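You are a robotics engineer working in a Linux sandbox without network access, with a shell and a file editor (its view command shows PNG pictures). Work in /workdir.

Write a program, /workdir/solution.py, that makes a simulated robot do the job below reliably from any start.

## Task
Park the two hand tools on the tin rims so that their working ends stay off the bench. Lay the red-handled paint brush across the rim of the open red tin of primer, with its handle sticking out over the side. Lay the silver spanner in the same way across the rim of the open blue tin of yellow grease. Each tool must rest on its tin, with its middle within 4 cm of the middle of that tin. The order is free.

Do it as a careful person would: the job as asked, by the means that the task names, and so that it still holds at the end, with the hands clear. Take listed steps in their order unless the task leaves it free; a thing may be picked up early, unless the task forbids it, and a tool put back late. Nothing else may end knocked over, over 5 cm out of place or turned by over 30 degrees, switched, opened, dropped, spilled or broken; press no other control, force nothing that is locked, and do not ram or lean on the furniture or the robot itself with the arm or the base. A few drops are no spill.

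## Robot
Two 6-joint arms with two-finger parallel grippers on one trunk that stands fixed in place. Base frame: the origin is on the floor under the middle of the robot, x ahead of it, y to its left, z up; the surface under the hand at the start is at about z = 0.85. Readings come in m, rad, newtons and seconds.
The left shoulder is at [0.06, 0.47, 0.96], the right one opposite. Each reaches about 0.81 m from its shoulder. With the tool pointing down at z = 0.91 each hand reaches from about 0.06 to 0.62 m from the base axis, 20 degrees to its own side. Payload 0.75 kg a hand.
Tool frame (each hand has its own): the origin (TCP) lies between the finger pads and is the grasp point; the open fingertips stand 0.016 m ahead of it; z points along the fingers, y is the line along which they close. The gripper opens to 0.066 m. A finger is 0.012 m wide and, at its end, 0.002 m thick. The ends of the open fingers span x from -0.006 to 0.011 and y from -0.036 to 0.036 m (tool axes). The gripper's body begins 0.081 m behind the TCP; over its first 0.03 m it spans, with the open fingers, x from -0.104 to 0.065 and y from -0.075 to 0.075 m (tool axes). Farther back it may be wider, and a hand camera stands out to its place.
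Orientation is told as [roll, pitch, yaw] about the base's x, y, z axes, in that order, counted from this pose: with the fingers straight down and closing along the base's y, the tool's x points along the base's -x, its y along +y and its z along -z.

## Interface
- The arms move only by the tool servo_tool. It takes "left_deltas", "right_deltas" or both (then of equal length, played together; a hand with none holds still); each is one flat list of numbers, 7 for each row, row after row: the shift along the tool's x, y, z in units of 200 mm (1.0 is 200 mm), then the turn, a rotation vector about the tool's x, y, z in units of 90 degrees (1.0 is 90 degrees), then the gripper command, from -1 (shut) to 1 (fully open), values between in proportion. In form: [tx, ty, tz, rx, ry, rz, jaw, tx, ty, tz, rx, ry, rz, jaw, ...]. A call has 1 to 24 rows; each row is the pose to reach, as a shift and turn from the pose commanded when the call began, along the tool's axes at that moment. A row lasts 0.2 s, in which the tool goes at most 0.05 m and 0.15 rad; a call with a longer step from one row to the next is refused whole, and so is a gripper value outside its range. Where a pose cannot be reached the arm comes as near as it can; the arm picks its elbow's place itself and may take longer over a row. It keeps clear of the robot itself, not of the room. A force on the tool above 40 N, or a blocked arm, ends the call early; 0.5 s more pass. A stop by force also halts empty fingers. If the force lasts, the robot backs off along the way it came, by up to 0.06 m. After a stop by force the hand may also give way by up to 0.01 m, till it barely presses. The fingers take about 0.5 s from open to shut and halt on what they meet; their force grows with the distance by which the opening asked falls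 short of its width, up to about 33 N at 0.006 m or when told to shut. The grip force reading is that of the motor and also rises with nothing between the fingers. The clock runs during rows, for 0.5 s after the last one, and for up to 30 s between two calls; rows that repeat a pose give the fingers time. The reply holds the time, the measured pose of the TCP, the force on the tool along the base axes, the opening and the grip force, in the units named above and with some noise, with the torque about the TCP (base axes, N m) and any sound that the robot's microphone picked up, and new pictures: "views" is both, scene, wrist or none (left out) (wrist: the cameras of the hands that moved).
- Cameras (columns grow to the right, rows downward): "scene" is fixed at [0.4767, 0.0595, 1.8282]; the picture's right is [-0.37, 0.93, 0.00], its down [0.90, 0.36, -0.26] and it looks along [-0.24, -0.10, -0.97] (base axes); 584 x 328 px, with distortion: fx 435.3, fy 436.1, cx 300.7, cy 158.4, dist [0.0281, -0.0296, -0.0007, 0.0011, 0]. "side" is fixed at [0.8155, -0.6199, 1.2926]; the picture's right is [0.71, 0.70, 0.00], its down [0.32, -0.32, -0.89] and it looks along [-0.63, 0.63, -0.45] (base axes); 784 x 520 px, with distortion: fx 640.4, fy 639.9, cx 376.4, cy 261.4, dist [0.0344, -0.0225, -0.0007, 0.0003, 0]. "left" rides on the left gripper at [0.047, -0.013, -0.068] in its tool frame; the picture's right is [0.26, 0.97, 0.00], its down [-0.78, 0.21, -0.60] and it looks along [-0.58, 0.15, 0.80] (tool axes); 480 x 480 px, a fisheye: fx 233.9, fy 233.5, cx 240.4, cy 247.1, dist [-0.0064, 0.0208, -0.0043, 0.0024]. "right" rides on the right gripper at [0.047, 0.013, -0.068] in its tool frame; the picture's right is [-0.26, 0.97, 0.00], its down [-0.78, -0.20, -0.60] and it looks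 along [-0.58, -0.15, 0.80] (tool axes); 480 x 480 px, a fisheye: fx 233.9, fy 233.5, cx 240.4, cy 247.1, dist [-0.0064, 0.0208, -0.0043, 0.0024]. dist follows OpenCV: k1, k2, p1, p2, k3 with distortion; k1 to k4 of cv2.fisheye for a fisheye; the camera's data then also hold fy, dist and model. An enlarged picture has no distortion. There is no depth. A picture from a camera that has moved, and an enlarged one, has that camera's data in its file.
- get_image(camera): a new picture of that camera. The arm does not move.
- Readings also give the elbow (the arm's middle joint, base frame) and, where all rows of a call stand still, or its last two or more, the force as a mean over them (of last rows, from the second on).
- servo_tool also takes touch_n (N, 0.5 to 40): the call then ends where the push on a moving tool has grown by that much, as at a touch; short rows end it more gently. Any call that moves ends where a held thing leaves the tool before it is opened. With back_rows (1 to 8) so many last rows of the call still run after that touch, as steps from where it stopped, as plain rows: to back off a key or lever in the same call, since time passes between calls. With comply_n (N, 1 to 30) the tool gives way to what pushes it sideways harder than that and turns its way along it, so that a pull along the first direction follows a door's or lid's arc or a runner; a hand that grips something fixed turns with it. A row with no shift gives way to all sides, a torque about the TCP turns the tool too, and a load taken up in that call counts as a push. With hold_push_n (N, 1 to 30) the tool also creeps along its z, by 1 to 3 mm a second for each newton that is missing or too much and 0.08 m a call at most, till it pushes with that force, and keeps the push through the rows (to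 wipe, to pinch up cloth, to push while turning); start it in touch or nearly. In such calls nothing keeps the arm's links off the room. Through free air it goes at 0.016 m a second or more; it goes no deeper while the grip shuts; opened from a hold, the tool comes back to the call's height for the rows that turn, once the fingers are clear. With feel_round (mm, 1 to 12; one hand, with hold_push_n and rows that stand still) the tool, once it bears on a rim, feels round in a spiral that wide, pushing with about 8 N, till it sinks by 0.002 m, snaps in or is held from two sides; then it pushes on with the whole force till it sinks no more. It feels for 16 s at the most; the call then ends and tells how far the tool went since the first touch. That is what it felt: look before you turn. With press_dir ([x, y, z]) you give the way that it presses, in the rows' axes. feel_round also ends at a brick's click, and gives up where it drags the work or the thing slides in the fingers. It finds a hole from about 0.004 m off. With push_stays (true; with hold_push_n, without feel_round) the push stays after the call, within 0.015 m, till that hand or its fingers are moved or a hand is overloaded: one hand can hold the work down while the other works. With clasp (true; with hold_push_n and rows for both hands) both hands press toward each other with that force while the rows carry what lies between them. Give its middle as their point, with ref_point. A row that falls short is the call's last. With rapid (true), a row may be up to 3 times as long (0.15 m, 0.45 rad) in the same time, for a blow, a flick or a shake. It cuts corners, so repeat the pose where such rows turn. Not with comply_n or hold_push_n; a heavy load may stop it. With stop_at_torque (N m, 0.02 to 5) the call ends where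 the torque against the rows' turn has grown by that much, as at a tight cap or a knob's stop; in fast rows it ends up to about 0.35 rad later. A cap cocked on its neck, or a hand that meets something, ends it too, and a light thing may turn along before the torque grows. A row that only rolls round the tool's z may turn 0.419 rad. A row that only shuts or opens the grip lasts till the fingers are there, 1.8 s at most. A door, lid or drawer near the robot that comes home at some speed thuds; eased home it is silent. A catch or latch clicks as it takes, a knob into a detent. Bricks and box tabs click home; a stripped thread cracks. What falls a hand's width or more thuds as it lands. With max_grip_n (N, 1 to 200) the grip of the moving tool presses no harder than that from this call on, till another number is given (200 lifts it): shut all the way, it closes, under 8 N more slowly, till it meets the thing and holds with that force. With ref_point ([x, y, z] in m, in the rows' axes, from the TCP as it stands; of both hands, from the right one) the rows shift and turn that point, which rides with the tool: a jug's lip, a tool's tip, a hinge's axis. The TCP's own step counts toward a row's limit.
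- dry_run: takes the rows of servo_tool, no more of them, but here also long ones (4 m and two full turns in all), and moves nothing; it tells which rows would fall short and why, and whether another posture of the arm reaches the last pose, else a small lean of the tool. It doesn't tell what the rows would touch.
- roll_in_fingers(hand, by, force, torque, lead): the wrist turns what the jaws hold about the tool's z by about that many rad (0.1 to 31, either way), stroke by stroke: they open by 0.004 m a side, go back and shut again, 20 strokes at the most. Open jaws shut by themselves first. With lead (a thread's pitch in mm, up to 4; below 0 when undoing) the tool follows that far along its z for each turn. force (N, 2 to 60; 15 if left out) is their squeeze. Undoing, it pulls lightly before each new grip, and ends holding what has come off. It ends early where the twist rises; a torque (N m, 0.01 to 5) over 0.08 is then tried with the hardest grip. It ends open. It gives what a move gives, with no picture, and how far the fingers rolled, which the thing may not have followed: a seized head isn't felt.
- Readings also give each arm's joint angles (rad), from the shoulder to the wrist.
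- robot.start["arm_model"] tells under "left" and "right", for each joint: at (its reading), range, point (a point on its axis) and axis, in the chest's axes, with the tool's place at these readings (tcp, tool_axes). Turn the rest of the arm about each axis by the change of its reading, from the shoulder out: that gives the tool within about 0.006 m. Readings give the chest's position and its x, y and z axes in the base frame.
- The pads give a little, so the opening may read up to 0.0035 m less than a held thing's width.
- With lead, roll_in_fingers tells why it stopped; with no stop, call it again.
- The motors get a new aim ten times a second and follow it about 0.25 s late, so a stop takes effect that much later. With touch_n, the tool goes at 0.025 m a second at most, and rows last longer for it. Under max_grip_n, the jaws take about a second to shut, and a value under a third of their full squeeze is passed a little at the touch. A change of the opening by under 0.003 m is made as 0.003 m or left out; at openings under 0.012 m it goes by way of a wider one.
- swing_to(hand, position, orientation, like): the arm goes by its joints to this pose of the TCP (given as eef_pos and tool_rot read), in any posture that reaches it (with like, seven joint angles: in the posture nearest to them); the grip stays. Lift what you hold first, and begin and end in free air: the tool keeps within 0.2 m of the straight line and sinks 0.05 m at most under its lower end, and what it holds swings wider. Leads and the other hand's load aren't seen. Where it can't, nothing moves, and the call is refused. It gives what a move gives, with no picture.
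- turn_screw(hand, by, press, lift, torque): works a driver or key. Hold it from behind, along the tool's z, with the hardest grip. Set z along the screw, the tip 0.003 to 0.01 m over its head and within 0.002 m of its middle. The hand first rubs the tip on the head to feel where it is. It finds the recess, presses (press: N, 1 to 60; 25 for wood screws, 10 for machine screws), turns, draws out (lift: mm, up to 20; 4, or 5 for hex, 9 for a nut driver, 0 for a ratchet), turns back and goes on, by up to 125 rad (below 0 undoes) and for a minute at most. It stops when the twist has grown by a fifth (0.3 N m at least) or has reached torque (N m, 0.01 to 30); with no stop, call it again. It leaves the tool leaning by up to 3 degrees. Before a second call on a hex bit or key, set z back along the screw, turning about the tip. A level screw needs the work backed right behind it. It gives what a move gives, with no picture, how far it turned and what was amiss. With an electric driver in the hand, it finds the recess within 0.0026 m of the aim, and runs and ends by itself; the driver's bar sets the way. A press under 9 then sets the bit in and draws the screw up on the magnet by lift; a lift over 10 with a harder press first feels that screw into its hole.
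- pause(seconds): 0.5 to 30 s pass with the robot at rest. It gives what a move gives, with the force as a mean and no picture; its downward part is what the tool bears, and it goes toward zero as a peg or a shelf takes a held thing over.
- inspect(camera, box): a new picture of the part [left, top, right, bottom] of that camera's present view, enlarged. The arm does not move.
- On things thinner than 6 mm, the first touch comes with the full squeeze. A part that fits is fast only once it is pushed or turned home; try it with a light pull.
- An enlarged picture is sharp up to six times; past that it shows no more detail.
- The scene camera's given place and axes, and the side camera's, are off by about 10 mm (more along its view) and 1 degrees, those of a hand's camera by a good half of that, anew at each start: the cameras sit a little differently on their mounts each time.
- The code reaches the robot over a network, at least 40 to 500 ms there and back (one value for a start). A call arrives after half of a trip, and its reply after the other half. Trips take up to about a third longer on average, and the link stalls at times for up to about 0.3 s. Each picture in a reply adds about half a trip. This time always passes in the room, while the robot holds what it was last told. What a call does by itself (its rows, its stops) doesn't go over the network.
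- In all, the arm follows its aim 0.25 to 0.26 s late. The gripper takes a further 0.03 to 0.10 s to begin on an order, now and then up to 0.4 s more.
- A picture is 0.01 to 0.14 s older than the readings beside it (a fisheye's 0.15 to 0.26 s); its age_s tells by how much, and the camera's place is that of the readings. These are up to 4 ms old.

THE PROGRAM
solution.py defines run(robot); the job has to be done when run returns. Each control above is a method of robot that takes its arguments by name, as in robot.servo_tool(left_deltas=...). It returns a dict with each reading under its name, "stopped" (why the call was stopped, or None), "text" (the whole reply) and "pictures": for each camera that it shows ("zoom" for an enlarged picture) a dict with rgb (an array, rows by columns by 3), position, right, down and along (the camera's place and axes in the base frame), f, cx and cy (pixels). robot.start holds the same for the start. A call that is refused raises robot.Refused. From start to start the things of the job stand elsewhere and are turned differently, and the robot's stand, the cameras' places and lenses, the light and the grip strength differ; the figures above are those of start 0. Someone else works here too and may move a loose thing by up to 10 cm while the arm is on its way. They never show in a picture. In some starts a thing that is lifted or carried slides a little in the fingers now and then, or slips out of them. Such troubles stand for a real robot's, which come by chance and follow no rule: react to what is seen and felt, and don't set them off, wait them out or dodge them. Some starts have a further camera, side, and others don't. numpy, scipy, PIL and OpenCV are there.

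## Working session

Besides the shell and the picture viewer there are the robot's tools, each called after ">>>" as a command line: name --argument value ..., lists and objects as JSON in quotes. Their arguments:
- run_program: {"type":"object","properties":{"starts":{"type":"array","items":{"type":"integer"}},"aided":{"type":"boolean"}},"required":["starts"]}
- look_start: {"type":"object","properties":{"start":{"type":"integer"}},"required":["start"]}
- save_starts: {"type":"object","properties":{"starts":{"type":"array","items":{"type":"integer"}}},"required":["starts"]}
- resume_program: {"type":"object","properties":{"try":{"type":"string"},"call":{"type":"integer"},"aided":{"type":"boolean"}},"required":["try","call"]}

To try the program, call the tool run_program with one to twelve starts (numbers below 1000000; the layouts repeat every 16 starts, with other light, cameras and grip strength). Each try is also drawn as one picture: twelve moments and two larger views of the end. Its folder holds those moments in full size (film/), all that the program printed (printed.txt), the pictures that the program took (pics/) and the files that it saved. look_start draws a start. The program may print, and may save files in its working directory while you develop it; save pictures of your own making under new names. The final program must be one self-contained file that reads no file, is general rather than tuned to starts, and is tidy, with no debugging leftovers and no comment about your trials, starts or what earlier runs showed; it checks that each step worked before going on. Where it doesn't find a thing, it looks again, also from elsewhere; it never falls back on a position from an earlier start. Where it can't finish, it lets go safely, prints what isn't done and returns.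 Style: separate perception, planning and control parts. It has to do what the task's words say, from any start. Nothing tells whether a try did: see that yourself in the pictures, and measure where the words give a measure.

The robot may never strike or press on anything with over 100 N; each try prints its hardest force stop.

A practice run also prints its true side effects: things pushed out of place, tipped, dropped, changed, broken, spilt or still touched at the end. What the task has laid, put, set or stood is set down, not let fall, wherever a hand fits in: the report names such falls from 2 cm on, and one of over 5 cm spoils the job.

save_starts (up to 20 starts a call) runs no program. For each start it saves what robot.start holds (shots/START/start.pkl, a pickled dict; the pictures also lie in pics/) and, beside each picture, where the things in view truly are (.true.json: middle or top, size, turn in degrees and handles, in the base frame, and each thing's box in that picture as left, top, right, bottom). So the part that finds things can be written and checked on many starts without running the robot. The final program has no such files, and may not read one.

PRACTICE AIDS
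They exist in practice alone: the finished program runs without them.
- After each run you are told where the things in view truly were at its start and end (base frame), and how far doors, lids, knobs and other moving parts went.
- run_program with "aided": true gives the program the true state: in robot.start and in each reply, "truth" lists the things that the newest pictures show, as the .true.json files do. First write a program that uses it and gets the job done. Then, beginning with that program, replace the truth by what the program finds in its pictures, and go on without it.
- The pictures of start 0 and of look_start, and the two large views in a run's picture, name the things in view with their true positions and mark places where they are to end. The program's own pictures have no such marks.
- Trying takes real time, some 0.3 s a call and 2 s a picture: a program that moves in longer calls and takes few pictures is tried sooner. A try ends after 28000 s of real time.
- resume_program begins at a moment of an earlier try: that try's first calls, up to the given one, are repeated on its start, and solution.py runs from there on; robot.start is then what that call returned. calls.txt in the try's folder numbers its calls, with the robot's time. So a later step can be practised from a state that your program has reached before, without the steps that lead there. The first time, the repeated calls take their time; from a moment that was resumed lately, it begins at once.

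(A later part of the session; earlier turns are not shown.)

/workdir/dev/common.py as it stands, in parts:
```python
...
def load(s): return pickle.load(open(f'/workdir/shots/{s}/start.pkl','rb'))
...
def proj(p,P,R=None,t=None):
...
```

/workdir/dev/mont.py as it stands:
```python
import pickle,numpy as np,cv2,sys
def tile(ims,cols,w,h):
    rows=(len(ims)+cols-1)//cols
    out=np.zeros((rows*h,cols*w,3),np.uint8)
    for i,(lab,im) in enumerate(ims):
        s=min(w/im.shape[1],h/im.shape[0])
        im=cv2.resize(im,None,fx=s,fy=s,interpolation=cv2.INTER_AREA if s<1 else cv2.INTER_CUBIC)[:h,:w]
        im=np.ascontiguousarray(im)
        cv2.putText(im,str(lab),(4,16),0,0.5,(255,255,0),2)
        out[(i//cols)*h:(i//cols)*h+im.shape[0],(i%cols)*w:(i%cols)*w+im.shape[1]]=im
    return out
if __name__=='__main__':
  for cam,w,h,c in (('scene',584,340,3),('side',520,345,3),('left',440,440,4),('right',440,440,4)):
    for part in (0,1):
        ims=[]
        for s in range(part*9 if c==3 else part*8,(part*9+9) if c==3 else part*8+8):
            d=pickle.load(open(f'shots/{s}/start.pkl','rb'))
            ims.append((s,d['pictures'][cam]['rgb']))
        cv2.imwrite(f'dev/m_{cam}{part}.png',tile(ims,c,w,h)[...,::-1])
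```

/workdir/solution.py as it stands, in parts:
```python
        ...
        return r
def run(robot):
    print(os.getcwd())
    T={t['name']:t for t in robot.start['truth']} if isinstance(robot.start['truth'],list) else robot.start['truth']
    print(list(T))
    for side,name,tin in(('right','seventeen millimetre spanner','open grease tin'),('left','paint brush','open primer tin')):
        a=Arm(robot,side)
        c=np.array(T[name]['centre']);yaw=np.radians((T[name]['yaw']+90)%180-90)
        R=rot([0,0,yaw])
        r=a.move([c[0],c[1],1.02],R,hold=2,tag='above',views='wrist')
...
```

```bash
cd /workdir; ls -R runs/002_start0 | head -70; cut -c1-260 runs/002_start0/printed.txt | grep -v "^left_\|^right_\|^chest"
```

```text
runs/002_start0:
calls.txt
film
film.png
log.pkl
pics
printed.txt
solution.py

runs/002_start0/film:
00_0s.png
01_6s.png
02_12s.png
03_24s.png
04_29s.png
05_35s.png
06_42s.png
07_47s.png
08_53s.png
09_64s.png
10_70s.png
11_70s.png

runs/002_start0/pics:
000_left.json
000_left.png
000_right.json
000_right.png
000_scene.json
000_scene.png
000_side.json
000_side.png
001_right.json
001_right.png
002_right.json
002_right.png
003_zoom.json
003_zoom.png
004_right.json
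004_right.png
016_right.json
016_right.png
016_scene.json
016_scene.png
017_side.json
017_side.png
019_right.json
019_right.png
020_right.json
020_right.png
022_right.json
022_right.png
023_right.json
023_right.png
026_right.json
026_right.png
027_right.json
027_right.png
029_left.json
029_left.png
030_left.json
030_left.png
031_zoom.json
031_zoom.png
032_left.json
032_left.png
044_left.json
044_left.png
044_scene.json
044_scene.png
/workdir/runs/002_start0
['paint brush', 'open primer tin', 'seventeen millimetre spanner', 'open grease tin', 'bronze slide plate', 'spatter shield', 'sanding block', 'bare stop plate', 'oversprayed earth plate']
above t 2.3 cmd [ 0.389 -0.269  1.02 ] err [ 1.1  0.6 -7.6] rot [-0.16  1.1  -0.03] F [14.8, 10.4, 4.4] w 0.066 0.0 None
time: 2.3
right joints allow a turn about the tool's z of: [3.142, -2.793]
low t 4.2 cmd [ 0.389 -0.269  0.94 ] err [1.2 0.6 7.3] rot [ 0.83 -0.64 -0.08] F [3.9, 1.6, 6.9] w 0.066 0.1 None
low t 6.2 cmd [ 0.389 -0.269  0.895] err [1.1 1.3 6.5] rot [ 0.59 -0.39 -0.08] F [3.0, 0.9, 6.7] w 0.043 0.1 None
down t 7.5 cmd [ 0.389 -0.269  0.89 ] err [1.5 1.5 7. ] rot [ 0.56 -0.34 -0.08] F [2.7, 1.1, 7.1] w 0.043 0.1 None
down t 8.7 cmd [ 0.389 -0.269  0.886] err [1.3 1.5 6.6] rot [ 0.59 -0.39 -0.08] F [2.5, 1.2, 6.7] w 0.043 0.2 None
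down t 9.9 cmd [ 0.389 -0.269  0.882] err [1.8 1.5 7.1] rot [ 0.59 -0.39 -0.08] F [3.3, 2.5, 7.6] w 0.043 0.1 None
down t 11.0 cmd [ 0.389 -0.269  0.878] err [1.2 1.4 6.5] rot [ 0.56 -0.34 -0.08] F [2.2, 1.2, 7.7] w 0.043 0.0 None
down t 12.2 cmd [ 0.389 -0.269  0.874] err [1.6 1.6 6.8] rot [ 0.56 -0.34 -0.08] F [3.1, 0.4, 7.0] w 0.043 0.0 None
down t 13.4 cmd [ 0.389 -0.269  0.87 ] err [1.9 1.8 7. ] rot [ 0.56 -0.34 -0.08] F [2.1, 2.4, 6.2] w 0.043 0.0 None
down t 14.5 cmd [ 0.389 -0.269  0.866] err [2.3 1.9 6.4] rot [ 0.59 -0.39 -0.08] F [3.3, 1.6, 7.1] w 0.043 0.1 None
down t 15.7 cmd [ 0.389 -0.269  0.862] err [2.  1.7 6.8] rot [ 0.59 -0.39 -0.08] F [3.1, 0.8, 6.4] w 0.043 0.1 None
down t 16.9 cmd [ 0.389 -0.269  0.858] err [2.1 1.8 8.2] rot [ 0.55 -0.43 -0.2 ] F [3.6, 1.3, 13.9] w 0.0429 0.0 None
bottom t 18.1 cmd [ 0.389 -0.269  0.858] err [2.1 1.8 8.2] rot [ 0.55 -0.43 -0.2 ] F [3.6, 0.2, 13.8] w 0.0429 0.1 None
ease t 19.9 cmd [ 0.389 -0.269  0.866] err [0.  0.8 0.3] rot [0.29 0.11 0.09] F [-2.2, -1.9, -2.1] w 0.043 0.1 None
shut t 21.4 cmd [ 0.389 -0.269  0.866] err [-0.3  1.2  0.3] rot [0.37 0.19 0.32] F [0.5, -0.3, -0.5] w 0.0133 33.0 None
time: 21.4
right joints allow a turn about the tool's z of: [3.142, -2.793]
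lift t 23.7 cmd [ 0.389 -0.269  0.93 ] err [ -3.8  -1.7 -11.1] rot [-0.43  1.8   0.19] F [-0.8, 0.8, -11.2] w 0.0133 33.7 None
[{'name': 'seventeen millimetre spanner', 'centre': [0.382, -0.268, 0.906], 'size': [0.202, 0.035, 0.008], 'yaw': -137.0, 'tilt': 1, 'foot_top_z': [0.9, 0.912]}]
over t 27.4 cmd [ 0.355 -0.046  0.935] err [-0.3 -1.6 -0.2] rot [0.2  0.03 0.09] F [-14.3, -19.9, -5.1] w 0.0133 33.0 None
[{'name': 'seventeen millimetre spanner', 'centre': [0.35, -0.043, 0.92], 'size': [0.202, 0.035, 0.008], 'yaw': -137.0, 'tilt': 5, 'foot_top_z': [0.909, 0.932]}]
touch t 29.1 cmd [ 0.355 -0.046  0.895] err [ 0.1 -1.1 36.9] rot [-0.07  0.25  0.09] F [-12.3, -17.4, -7.1] w 0.0133 33.0 stopped in row 4 (right hand): the force on the tool changed by as much as was asked; the commanded pose now lies on the row's line, as fa
time: 29.1
right joints allow a turn about the tool's z of: [2.793, -3.142]
stopped in row 4 (right hand): the force on the tool changed by as much as was asked; the commanded pose now lies on the row's line, as far along as the tool got
[{'name': 'seventeen millimetre spanner', 'centre': [0.35, -0.043, 0.917], 'size': [0.202, 0.035, 0.008], 'yaw': -137.0, 'tilt': 4, 'foot_top_z': [0.906, 0.929]}]
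still t 30.6 cmd [ 0.355 -0.046  0.895] err [ 0.2 -0.9 37.2] rot [-0.07  0.25  0.09] F [-10.3, -15.6, -6.4] w 0.0133 32.7 None
open t 33.0 cmd [ 0.355 -0.046  0.895] err [ 0.  -0.6 37.3] rot [0.05 0.36 0.09] F [-4.2, -3.6, -1.8] w 0.0393 0.1 None
up t 35.2 cmd [ 0.355 -0.046  1.015] err [ 0.3 -1.  42.5] rot [ 0.12 -0.13  0.09] F [-17.5, -25.5, -13.6] w 0.0393 0.0 None
[{'name': 'seventeen millimetre spanner', 'centre': [0.35, -0.041, 0.892], 'size': [0.202, 0.035, 0.008], 'yaw': -139.0, 'tilt': 0, 'foot_top_z': [0.889, 0.896]}]
above t 37.6 cmd [0.403 0.089 1.02 ] err [-3.4 -0.8  3.9] rot [ 0.11 -0.06 -0.11] F [-16.7, 18.2, -10.2] w 0.066 0.0 None
time: 37.6
left joints allow a turn about the tool's z of: [3.84, -2.094]
low t 39.5 cmd [0.403 0.089 0.94 ] err [ 0.1 -1.6  4. ] rot [ 0.17 -0.06 -0.17] F [6.2, -7.2, 4.7] w 0.066 0.0 None
low t 41.5 cmd [0.403 0.089 0.895] err [ 0.3 -1.6  7.1] rot [-0.12 -0.29 -0.23] F [-2.6, 2.7, 2.7] w 0.066 0.1 None
down t 42.8 cmd [0.403 0.089 0.89 ] err [ 0.7 -2.3  7.8] rot [-0.23 -0.4  -0.17] F [0.7, -1.6, 4.7] w 0.066 0.0 None
down t 44.0 cmd [0.403 0.089 0.886] err [ 1.2 -2.5  8.2] rot [-0.23 -0.4  -0.17] F [2.4, -2.9, 5.3] w 0.066 0.0 None
down t 45.1 cmd [0.403 0.089 0.882] err [ 0.6 -1.7  6.9] rot [-0.12 -0.29 -0.17] F [0.0, -1.0, 4.9] w 0.066 0.1 None
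down t 46.3 cmd [0.403 0.089 0.878] err [ 1.3 -2.6  6.9] rot [-0.23 -0.4  -0.12] F [2.4, -1.3, 5.7] w 0.066 0.0 None
down t 47.5 cmd [0.403 0.089 0.874] err [ 1.5 -2.7  7.9] rot [-0.29 -0.4  -0.12] F [2.8, -2.6, 6.1] w 0.066 0.0 None
down t 48.7 cmd [0.403 0.089 0.87 ] err [ 1.6 -3.2 10.4] rot [-0.46 -0.57 -0.29] F [3.0, -3.0, 10.1] w 0.0658 0.1 None
down t 49.8 cmd [0.403 0.089 0.866] err [ 2.5 -4.6 14.3] rot [-0.92 -0.8  -0.29] F [4.2, -4.7, 12.9] w 0.0657 0.0 None
down t 51.0 cmd [0.403 0.089 0.862] err [ 3.5 -5.6 17.8] rot [-1.32 -1.2  -0.3 ] F [6.3, -5.6, 17.1] w 0.0657 0.0 None
down t 52.1 cmd [0.403 0.089 0.858] err [ 4.  -6.5 21.7] rot [-1.61 -1.37 -0.31] F [6.5, -6.6, 20.4] w 0.0657 0.0 None
bottom t 53.3 cmd [0.403 0.089 0.858] err [ 4.2 -6.7 21.6] rot [-1.61 -1.37 -0.31] F [6.8, -7.1, 18.2] w 0.0657 0.1 None
ease t 55.1 cmd [0.403 0.089 0.866] err [ 4.  -6.1 13.9] rot [-1.61 -1.32 -0.13] F [-0.1, -0.9, 9.1] w 0.066 0.1 None
shut t 56.9 cmd [0.403 0.089 0.866] err [ 3.2 -6.4 14.8] rot [-1.49 -1.37 -0.3 ] F [2.3, -4.4, 10.6] w 0.0 24.4 None
time: 56.9
left joints allow a turn about the tool's z of: [3.84, -2.094]
lift t 59.1 cmd [0.403 0.089 0.93 ] err [ -2.1   0.  -18.2] rot [ 1.61  1.31 -0.3 ] F [-1.1, 1.0, -8.6] w 0.0 24.5 None
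[{'name': 'paint brush', 'centre': [0.392, 0.092, 0.858], 'size': [0.22, 0.051, 0.017], 'yaw': -2.0, 'tilt': 0, 'foot_top_z': [0.85, 0.867], 'handles': [[0.328, 0.093, 0.858]]}]
over t 62.2 cmd [0.384 0.25  0.935] err [ 0.4 -2.3 -6.4] rot [ 0.57  0.8  -0.18] F [14.0, -9.9, -0.3] w 0.0 24.8 None
[{'name': 'paint brush', 'centre': [0.392, 0.092, 0.858], 'size': [0.22, 0.051, 0.017], 'yaw': -2.0, 'tilt': 0, 'foot_top_z': [0.85, 0.867], 'handles': [[0.328, 0.093, 0.858]]}]
touch t 64.4 cmd [0.384 0.25  0.895] err [-0.8 -0.7 22.6] rot [ 0.    0.29 -0.29] F [-7.6, 5.5, -4.8] w 0.0 24.8 stopped in row 6 (left hand): the force on the tool changed by as much as was asked; the commanded pose now lies on the row's line, as far along as
time: 64.4
left joints allow a turn about the tool's z of: [3.665, -2.443]
stopped in row 6 (left hand): the force on the tool changed by as much as was asked; the commanded pose now lies on the row's line, as far along as the tool got
[{'name': 'paint brush', 'centre': [0.392, 0.092, 0.858], 'size': [0.22, 0.051, 0.017], 'yaw': -2.0, 'tilt': 0, 'foot_top_z': [0.85, 0.867], 'handles': [[0.328, 0.093, 0.858]]}]
still t 65.9 cmd [0.384 0.25  0.895] err [-0.5 -0.8 22.9] rot [ 0.    0.23 -0.29] F [-7.0, 3.5, -3.4] w 0.0 24.8 None
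open t 67.5 cmd [0.384 0.25  0.895] err [-0.4 -0.9 23. ] rot [ 0.    0.29 -0.17] F [-6.7, 4.4, -2.9] w 0.04 0.0 None
up t 69.8 cmd [0.384 0.25  1.015] err [ 1.2  0.2 14.1] rot [ 0.69  1.49 -0.3 ] F [-0.3, -0.6, -7.4] w 0.04 0.0 None
[{'name': 'paint brush', 'centre': [0.392, 0.092, 0.858], 'size': [0.22, 0.051, 0.017], 'yaw': -2.0, 'tilt': 0, 'foot_top_z': [0.85, 0.867], 'handles': [[0.328, 0.093, 0.858]]}]
```

View /workdir/runs/002_start0/film.png

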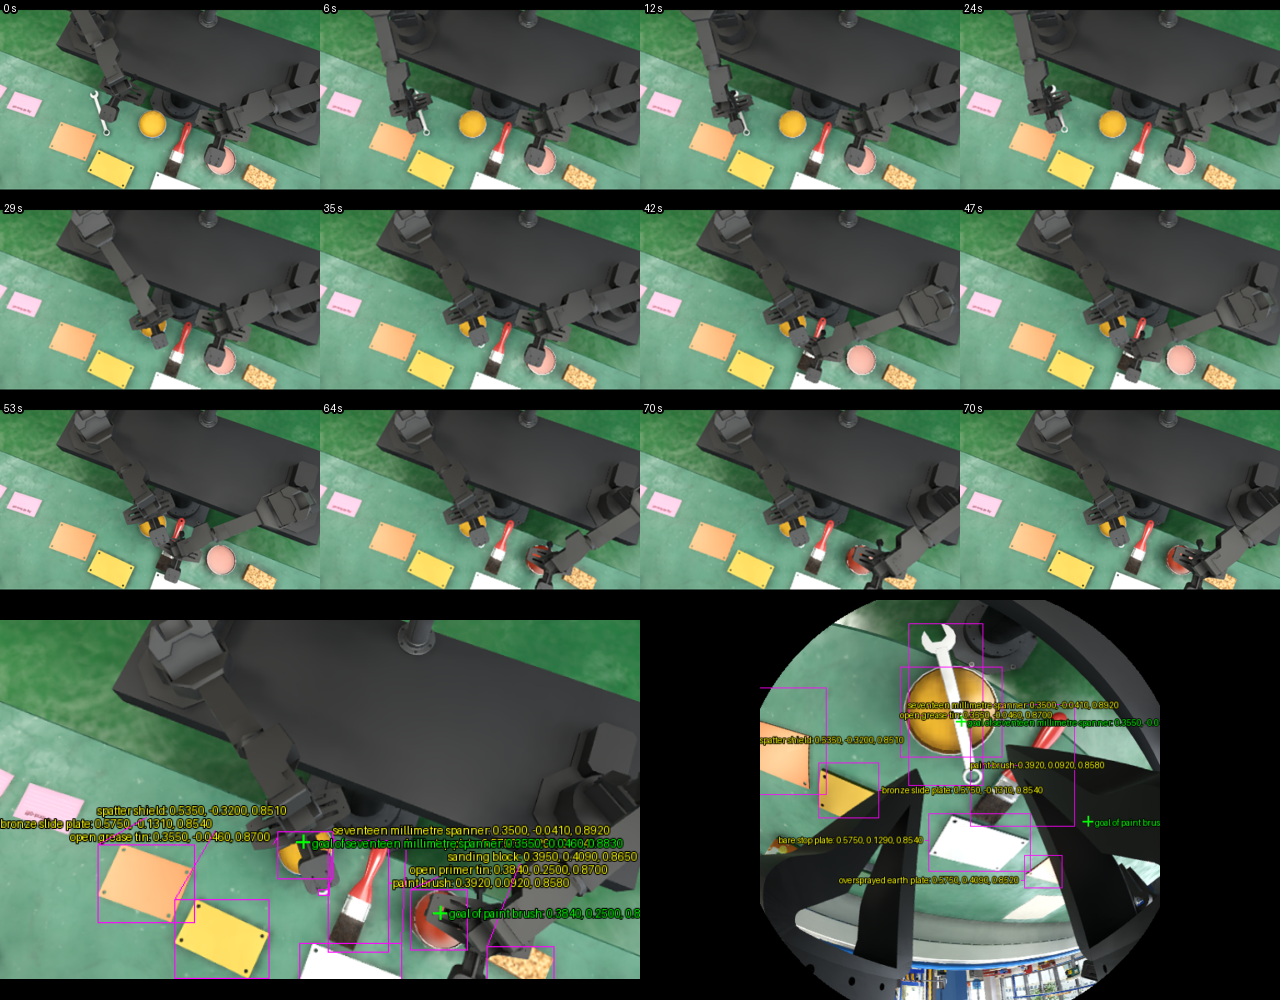

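```bash
cd /workdir; cat > dev/show.py <<'E'
import sys,glob,cv2,os
sys.path.insert(0,'/workdir/dev')
from mont import tile
# usage: show.py out cols size files...
out,cols,sz=sys.argv[1],int(sys.argv[2]),int(sys.argv[3])
ims=[(os.path.basename(f)[:-4],cv2.imread(f)) for f in sys.argv[4:]]
cv2.imwrite(out,tile(ims,cols,sz,sz))
E
cd runs/002_start0/pics; python3 /workdir/dev/show.py /workdir/dev/v.png 4 440 002_right.png 003_zoom.png 004_right.png 019_right.png 020_right.png 022_right.png 017_side.png 026_right.png 030_left.png 031_zoom.png 032_left.png 044_left.png; ls; cat 003_zoom.json; cat ../calls.txt | head -8
```

```text
000_left.json
000_left.png
000_right.json
000_right.png
000_scene.json
000_scene.png
000_side.json
000_side.png
001_right.json
001_right.png
002_right.json
002_right.png
003_zoom.json
003_zoom.png
004_right.json
004_right.png
016_right.json
016_right.png
016_scene.json
016_scene.png
017_side.json
017_side.png
019_right.json
019_right.png
020_right.json
020_right.png
022_right.json
022_right.png
023_right.json
023_right.png
026_right.json
026_right.png
027_right.json
027_right.png
029_left.json
029_left.png
030_left.json
030_left.png
031_zoom.json
031_zoom.png
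032_left.json
032_left.png
044_left.json
044_left.png
044_scene.json
044_scene.png
045_side.json
045_side.png
047_left.json
047_left.png
048_left.json
048_left.png
050_left.json
050_left.png
051_left.json
051_left.png
054_left.json
054_left.png
055_left.json
055_left.png
{"position": [0.346, -0.2933, 1.0132], "right": [-0.471, 0.882, 0.0071], "down": [0.7011, 0.3695, 0.6099], "along": [0.5353, 0.2923, -0.7925], "f": 275.0, "cx": 240.8, "cy": 459.1, "age_s": 0.221}1 2.3 s servo_tool
2 4.2 s servo_tool
3 4.6 s inspect
4 6.2 s servo_tool
5 7.5 s servo_tool
6 8.7 s servo_tool
7 9.9 s servo_tool
8 11.0 s servo_tool
```

View /workdir/dev/v.png

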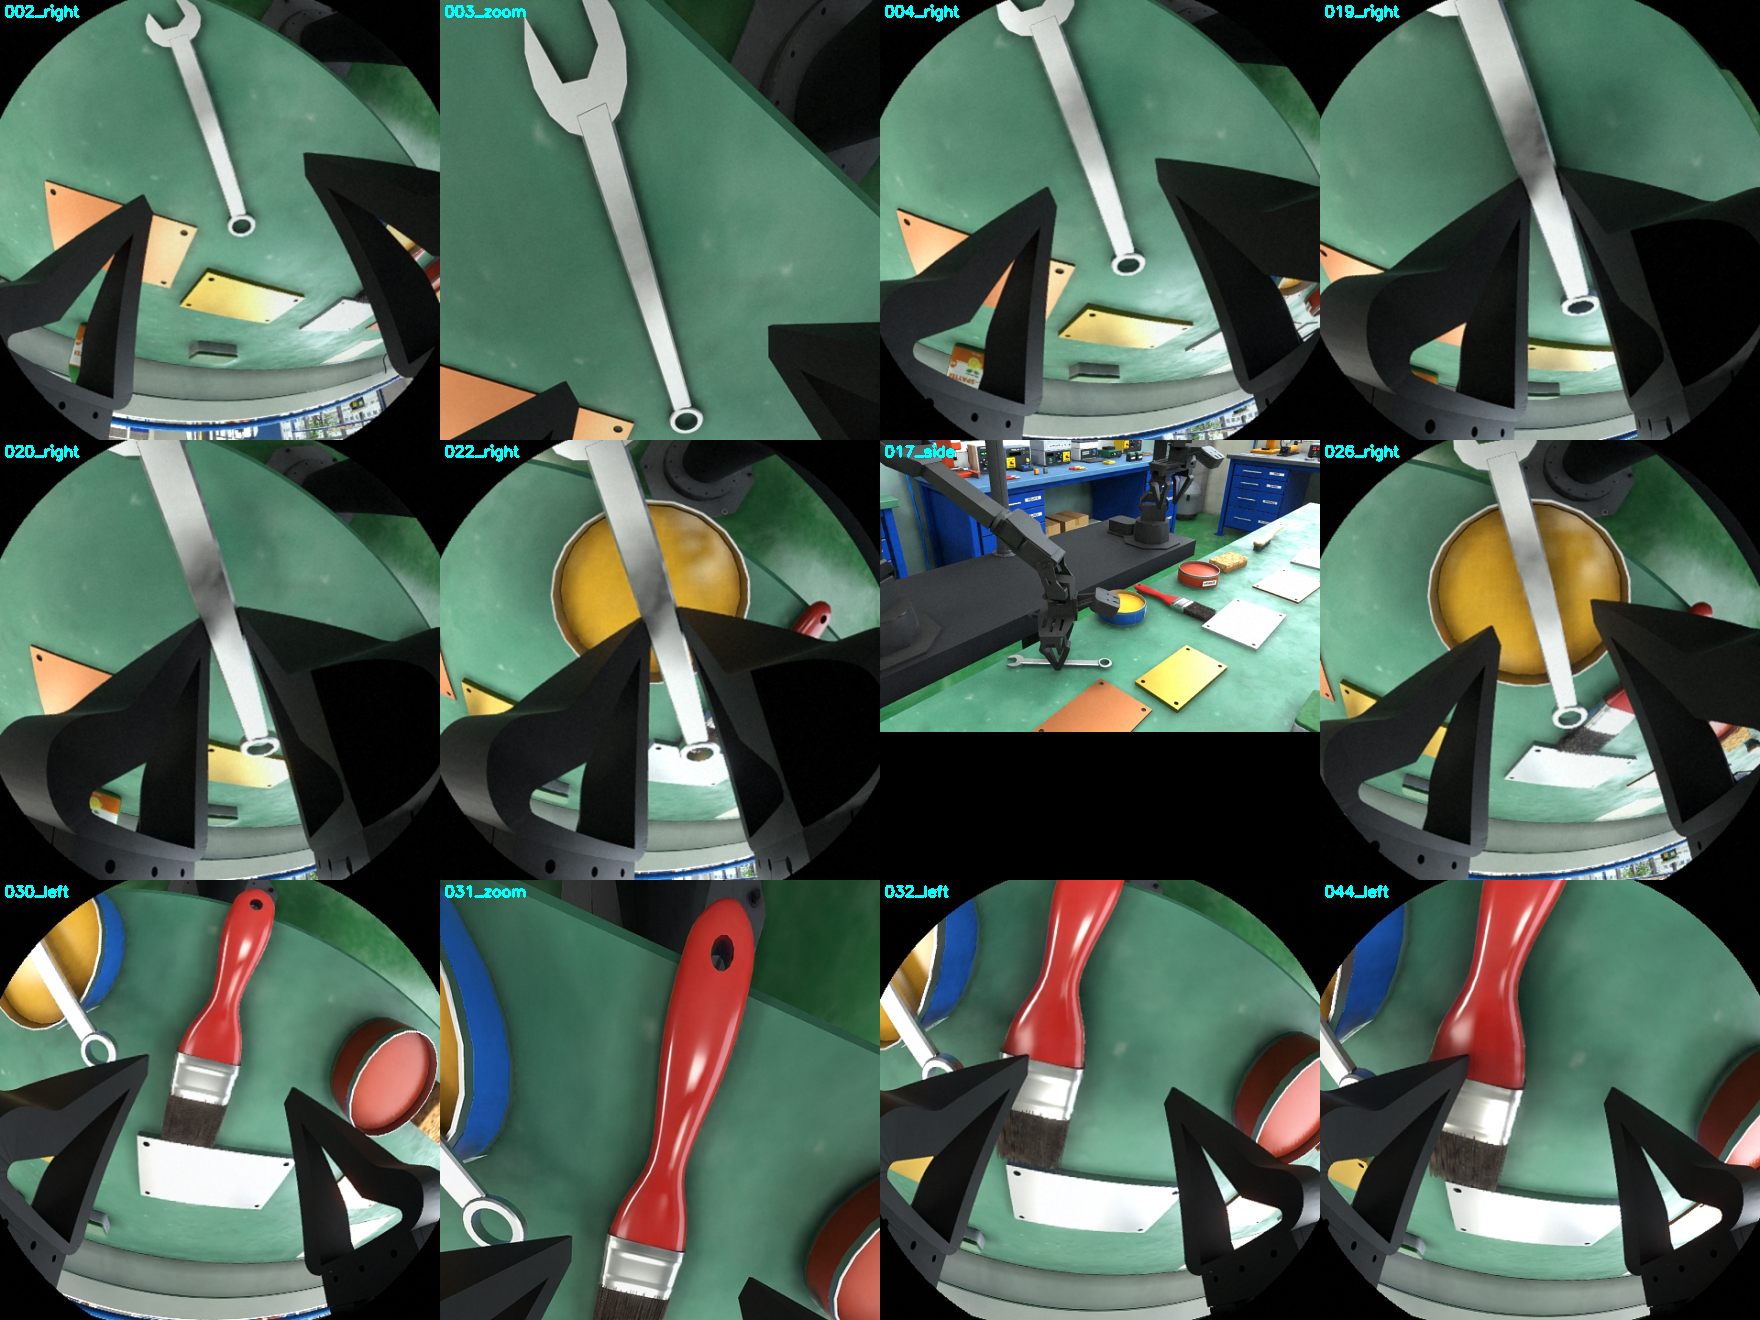

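```bash
cd /workdir; cat > /tmp/b.py <<'E'
import sys; sys.path.insert(0,'/workdir/dev')
from common import *
from mont import tile
np.set_printoptions(precision=3,suppress=True,linewidth=200)
R0=np.diag([-1.,1,-1])
ims=[]
for cam in('left','right'):
  for s in range(12):
    d=load(s);p=d['pictures'][cam]
    R=Rot.from_euler('xyz',d[cam+'_tool_rot']).as_matrix()@R0;t=np.array(d[cam+'_eef_pos'])
    print(cam,s,R.T@(p['position']-t),R.T@p['along'],R.T@p['right'],p['f'],p['cx'],p['cy'],p['dist'])
    im=p['rgb'].copy()
    im=(255*(im/255.)**0.6).astype(np.uint8)
    for y in(-1,1):
      for x in (-0.006,0.011):
        u=proj(p,t+R@[x,y*0.033,0.016]);cv2.circle(im,tuple(np.round(u).astype(int)),2,(255,0,255) if x>0 else (0,255,255),-1)
    if s<6: ims.append((f'{cam}{s}',im[130:290,110:390]))
cv2.imwrite('dev/v.png',tile(ims,3,560,320)[...,::-1])
E
python3 /tmp/b.py
```

```text
left 0 [ 0.047 -0.012 -0.069] [-0.577  0.153  0.802] [0.256 0.967 0.001] 233.9 240.4 247.1 [-0.006  0.021 -0.004  0.002]
left 1 [ 0.048 -0.013 -0.069] [-0.577  0.151  0.803] [0.255 0.967 0.002] 233.9 240.4 247.1 [-0.006  0.021 -0.004  0.002]
left 2 [ 0.048 -0.012 -0.069] [-0.577  0.154  0.802] [ 0.257  0.966 -0.   ] 233.9 240.4 247.1 [-0.006  0.021 -0.004  0.002]
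left 3 [ 0.047 -0.013 -0.069] [-0.576  0.154  0.803] [ 0.257  0.967 -0.002] 233.9 240.4 247.1 [-0.006  0.021 -0.004  0.002]
left 4 [ 0.048 -0.013 -0.069] [-0.578  0.152  0.802] [0.255 0.967 0.001] 233.9 240.4 247.1 [-0.006  0.021 -0.004  0.002]
left 5 [ 0.047 -0.013 -0.069] [-0.577  0.155  0.802] [ 0.257  0.966 -0.002] 233.9 240.4 247.1 [-0.006  0.021 -0.004  0.002]
left 6 [ 0.047 -0.012 -0.068] [-0.578  0.152  0.802] [0.256 0.967 0.002] 233.9 240.4 247.1 [-0.006  0.021 -0.004  0.002]
left 7 [ 0.047 -0.012 -0.067] [-0.577  0.152  0.802] [0.255 0.967 0.   ] 233.9 240.4 247.1 [-0.006  0.021 -0.004  0.002]
left 8 [ 0.047 -0.012 -0.069] [-0.577  0.154  0.802] [ 0.256  0.967 -0.001] 233.9 240.4 247.1 [-0.006  0.021 -0.004  0.002]
left 9 [ 0.047 -0.013 -0.069] [-0.576  0.154  0.803] [ 0.257  0.966 -0.   ] 233.9 240.4 247.1 [-0.006  0.021 -0.004  0.002]
left 10 [ 0.048 -0.013 -0.068] [-0.577  0.151  0.803] [0.255 0.967 0.002] 233.9 240.4 247.1 [-0.006  0.021 -0.004  0.002]
left 11 [ 0.05  -0.014 -0.067] [-0.576  0.152  0.803] [0.256 0.967 0.   ] 233.9 240.4 247.1 [-0.006  0.021 -0.004  0.002]
right 0 [ 0.047  0.012 -0.067] [-0.578 -0.152  0.802] [-0.255  0.967 -0.   ] 233.9 240.4 247.1 [-0.006  0.021 -0.004  0.002]
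right 1 [ 0.047  0.013 -0.067] [-0.576 -0.154  0.803] [-0.255  0.967  0.002] 233.9 240.4 247.1 [-0.006  0.021 -0.004  0.002]
right 2 [ 0.047  0.013 -0.067] [-0.577 -0.152  0.803] [-0.256  0.967 -0.   ] 233.9 240.4 247.1 [-0.006  0.021 -0.004  0.002]
right 3 [ 0.048  0.012 -0.068] [-0.577 -0.151  0.803] [-0.255  0.967 -0.001] 233.9 240.4 247.1 [-0.006  0.021 -0.004  0.002]
right 4 [ 0.047  0.013 -0.067] [-0.576 -0.152  0.803] [-0.256  0.967 -0.   ] 233.9 240.4 247.1 [-0.006  0.021 -0.004  0.002]
right 5 [ 0.048  0.012 -0.067] [-0.578 -0.151  0.802] [-0.256  0.967 -0.002] 233.9 240.4 247.1 [-0.006  0.021 -0.004  0.002]
right 6 [ 0.048  0.012 -0.068] [-0.578 -0.154  0.802] [-0.257  0.966  0.   ] 233.9 240.4 247.1 [-0.006  0.021 -0.004  0.002]
right 7 [ 0.047  0.013 -0.067] [-0.577 -0.153  0.802] [-0.257  0.966 -0.   ] 233.9 240.4 247.1 [-0.006  0.021 -0.004  0.002]
right 8 [ 0.048  0.012 -0.067] [-0.578 -0.151  0.802] [-0.255  0.967 -0.002] 233.9 240.4 247.1 [-0.006  0.021 -0.004  0.002]
right 9 [ 0.048  0.013 -0.067] [-0.575 -0.153  0.804] [-0.257  0.966 -0.   ] 233.9 240.4 247.1 [-0.006  0.021 -0.004  0.002]
right 10 [ 0.048  0.013 -0.068] [-0.577 -0.154  0.802] [-0.256  0.967  0.001] 233.9 240.4 247.1 [-0.006  0.021 -0.004  0.002]
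right 11 [ 0.047  0.013 -0.067] [-0.576 -0.153  0.803] [-0.256  0.967  0.   ] 233.9 240.4 247.1 [-0.006  0.021 -0.004  0.002]
```

View /workdir/dev/v.png

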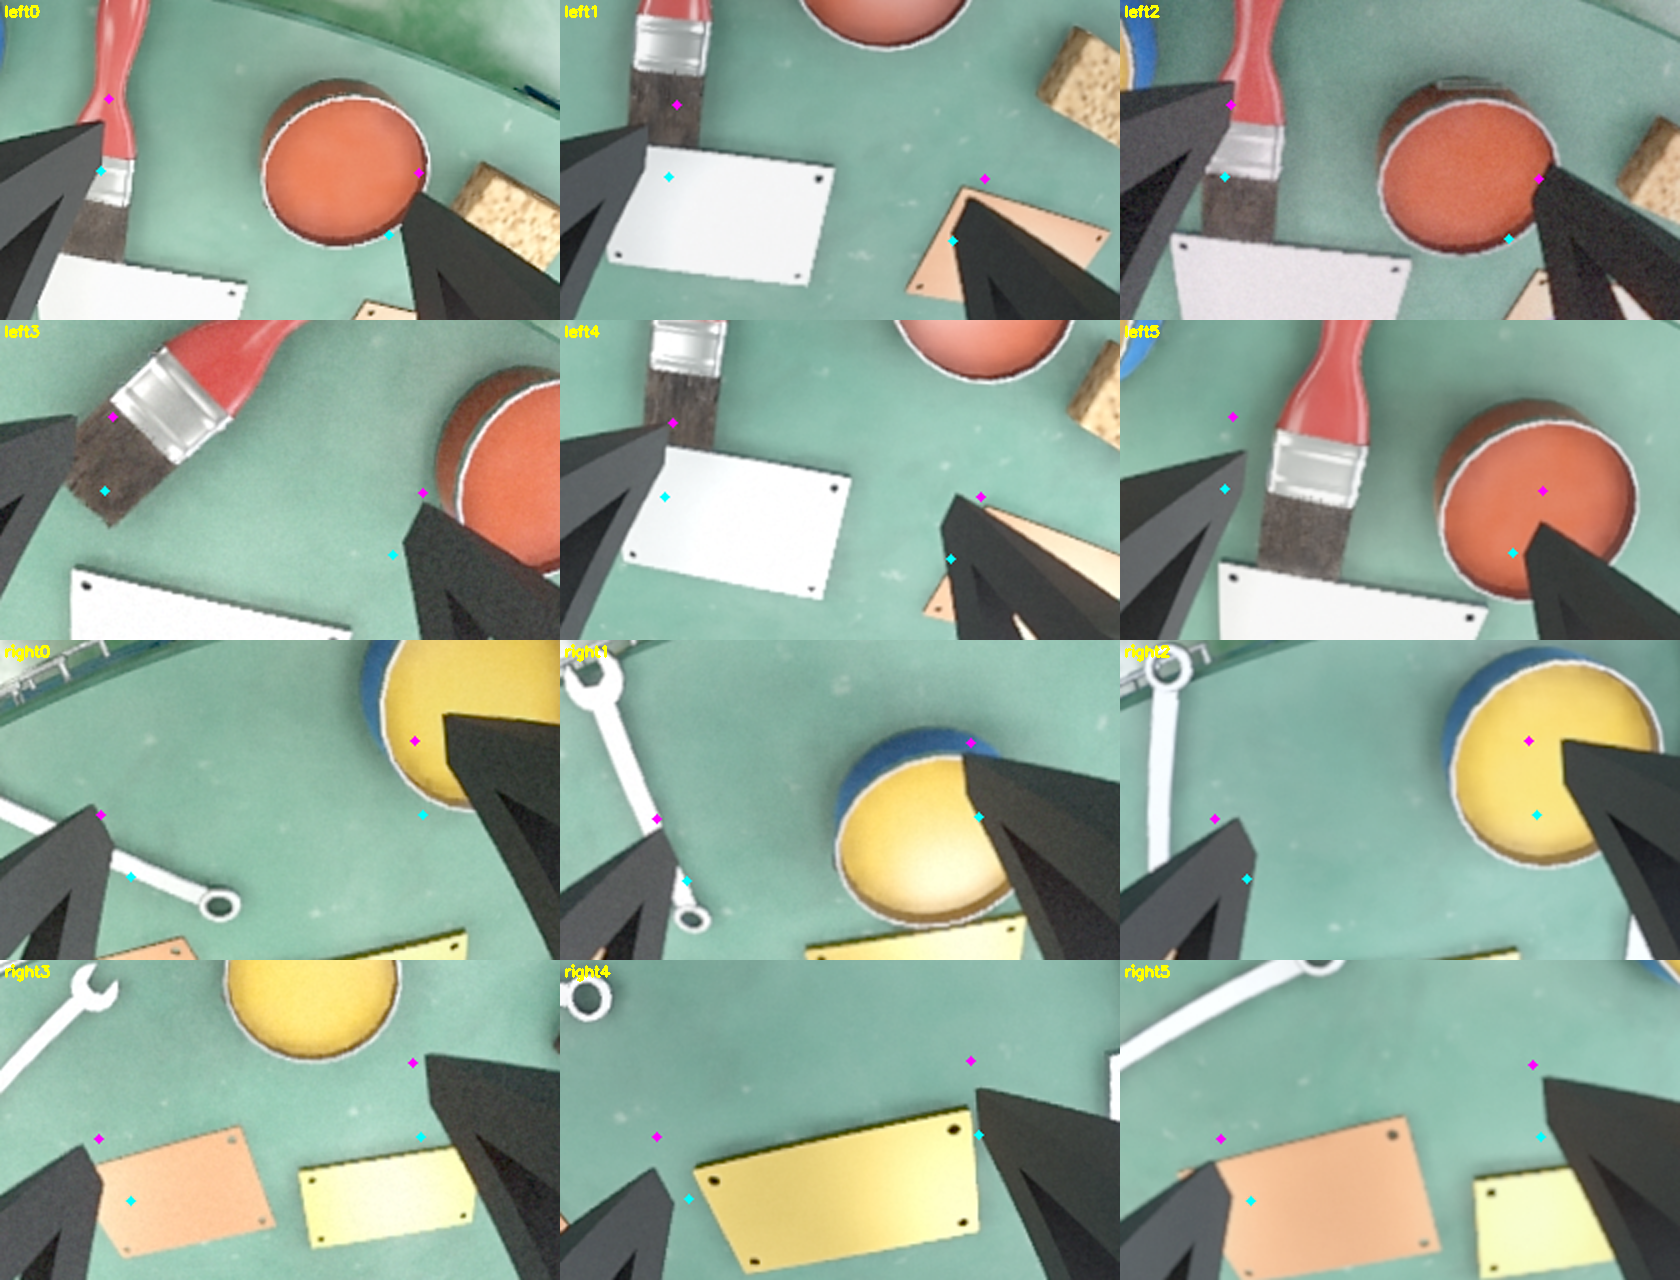

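```bash
cd /workdir; cp solution.py dev/explore1.py; python3 - <<'E'
s=open('dev/explore1.py').read()
s=s[:s.index('def run(robot)')]
s+='''
def proj(p,P):
    R=np.array([p['right'],p['down'],p['along']]).T
    q=(np.asarray(P)-p['position'])@R
    return np.array([p['cx']+p['f']*q[0]/q[2],p['cy']+p['f']*q[1]/q[2]]),p['f']/q[2]
def run(robot):
    T={t['name']:t for t in robot.start['truth']}
    for cam in('scene','side'):
      for n,h in(('paint brush',.14),('seventeen millimetre spanner',.13),('open primer tin',.09),('open grease tin',.09)):
        u,k=proj(robot.start['pictures'][cam],T[n]['centre'])
        b=[int(max(0,u[0]-h*k)),int(max(0,u[1]-h*k*.7)),int(u[0]+h*k),int(u[1]+h*k*.7)] if cam=='side' else [int(max(0,u[0]-h*k)),int(max(0,u[1]-h*k)),int(u[0]+h*k),int(u[1]+h*k)]
        try: robot.inspect(camera=cam,box=b)
        except robot.Refused as e: print(e)
    print(robot.dry_run(right_deltas=[0,2.0,0,0,0,0,1]))
'''
open('solution.py','w').write(s)
E
```

```text
(no output)
```

>>> run_program --starts '[9]' --aided true

```text
start 9: the program ran to its end; ended at 5 s after 9 calls; force stops 0; side effects: paint brush lies in primer tin, not on its rim; ring spanner lies in grease tin, not on its rim; picture: runs/003_start9/film.png
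truly, at the start (base frame, m): paint brush middle [0.353, 0.189, 0.858], turned 0.0 degrees; open primer tin middle [0.374, 0.306, 0.87], turned -9.0 degrees; seventeen millimetre spanner middle [0.347, -0.324, 0.854], turned 64.0 degrees; open grease tin middle [0.349, 0.024, 0.87], turned 168.0 degrees; bronze slide plate middle [0.525, -0.031, 0.854], turned -92.0 degrees; bare stop plate middle [0.525, 0.229, 0.854], turned -88.0 degrees; spatter shield middle [0.485, -0.32, 0.851], turned -87.0 degrees; sanding block middle [0.345, 0.509, 0.865], turned -98.0 degrees
truly, at the end (base frame, m): paint brush middle [0.353, 0.189, 0.858], turned 0.0 degrees; open primer tin middle [0.374, 0.306, 0.87], turned -9.0 degrees; seventeen millimetre spanner middle [0.347, -0.324, 0.854], turned 64.0 degrees; open grease tin middle [0.349, 0.024, 0.87], turned 168.0 degrees; bronze slide plate middle [0.525, -0.031, 0.854], turned -92.0 degrees; bare stop plate middle [0.525, 0.229, 0.854], turned -88.0 degrees; spatter shield middle [0.485, -0.32, 0.851], turned -87.0 degrees; sanding block middle [0.345, 0.509, 0.865], turned -98.0 degrees
523 is not a number from 0 to 520
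{'stopped': None, 'text': 'right hand would fall short: row 1 (row 1: the arm is stretched; short by 0.311 m and 0.0 rad; no clear posture reaches the last pose from here)', 'right hand would fall short': 'row 1 (row 1: the arm is stretched; short by 0.311 m and 0.0 rad; no clear posture reaches the last pose from here)', 'truth': [{'name': 'paint brush', 'centre': [0.353, 0.189, 0.858], 'size': [0.22, 0.051, 0.017], 'yaw': 0.0, 'tilt': 0, 'foot_top_z': [0.85, 0.867], 'handles': [[0.289, 0.189, 0.858]]}, {'name': 'open primer tin', 'centre': [0.374, 0.306, 0.87], 'size': [0.111, 0.111, 0.04], 'yaw': -9.0, 'tilt': 0, 'foot_top_z': [0.85, 0.89]}, {'name': 'seventeen millimetre spanner', 'centre': [0.347, -0.324, 0.854], 'size': [0.202, 0.035, 0.008], 'yaw': 64.0, 'tilt': 0, 'foot_top_z': [0.85, 0.857]}, {'name': 'open grease tin', 'centre': [0.349, 0.024, 0.87], 'size': [0.111, 0.111, 0.04], 'yaw': 168.0, 'tilt': 0, 'foot_top_z': [0.85, 0.89]}, {'name': 'bronze slide plate', 'centre': [0.525, -0.031, 0.854], 'size': [0.16, 0.09, 0.008], 'yaw': -92.0, 'tilt': 0, 'foot_top_z': [0.85, 0.858]}, {'name': 'bare stop plate', 'centre': [0.525, 0.229, 0.854], 'size': [0.18, 0.12, 0.008], 'yaw': -88.0, 'tilt': 0, 'foot_top_z': [0.85, 0.858]}, {'name': 'spatter shield', 'centre': [0.485, -0.32, 0.851], 'size': [0.16, 0.11, 0.003], 'yaw': -87.0, 'tilt': 0, 'foot_top_z': [0.85, 0.853]}, {'name': 'sanding block', 'centre': [0.345, 0.509, 0.865], 'size': [0.11, 0.062, 0.03], 'yaw': -98.0, 'tilt': 0, 'foot_top_z': [0.85, 0.88]}], 'pictures': {}}
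```

```bash
cd /workdir; ls runs/003_start9/pics; cat > /tmp/c.py <<'E'
import sys; sys.path.insert(0,'/workdir/dev')
from common import *
def pic(f):
    p=json.load(open(f+'.json'));p['rgb']=cv2.imread(f+'.png')[...,::-1];return p
def rect(p,c,yaw,z,hx,hy,res=0.0002):
    xs=np.arange(-hx,hx,res);ys=np.arange(-hy,hy,res)
    X,Y=np.meshgrid(xs,ys);cs,sn=np.cos(yaw),np.sin(yaw)
    P=np.stack([c[0]+cs*X-sn*Y,c[1]+sn*X+cs*Y,z+0*X],-1)
    u=proj(p,P).astype(np.float32)
    im=cv2.remap(np.ascontiguousarray(p['rgb']),u[...,0],u[...,1],cv2.INTER_CUBIC)
    for x in np.arange(-.15,.151,.01):
        k=int(round((x+hx)/res))
        if 0<=k<im.shape[1]:
            im[:,k]=im[:,k]*.6+np.array([100,100,0]); cv2.putText(im,'%d'%round(x*1000),(k+2,12),0,.4,(255,255,0),1)
    for y in np.arange(-.15,.151,.01):
        k=int(round((y+hy)/res))
        if 0<=k<im.shape[0]:
            im[k]=im[k]*.6+np.array([100,100,0]); cv2.putText(im,'%d'%round(y*1000),(2,k-2),0,.4,(255,255,0),1)
    return im
d='runs/003_start9/pics/'
a=rect(pic(d+'001_zoom'),[.353,.189],0,.86,.15,.06)
b=rect(pic(d+'002_zoom'),[.347,-.324],np.radians(64),.856,.15,.05)
cv2.imwrite('dev/v.png',np.vstack([a,b])[...,::-1])
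E
python3 /tmp/c.py; cd runs/003_start9/pics; python3 /workdir/dev/show.py /workdir/dev/v2.png 3 580 00[3-8]_zoom.png
```

```text
000_left.json
000_left.png
000_right.json
000_right.png
000_scene.json
000_scene.png
000_side.json
000_side.png
001_zoom.json
001_zoom.png
002_zoom.json
002_zoom.png
003_zoom.json
003_zoom.png
004_zoom.json
004_zoom.png
005_zoom.json
005_zoom.png
006_zoom.json
006_zoom.png
007_zoom.json
007_zoom.png
```

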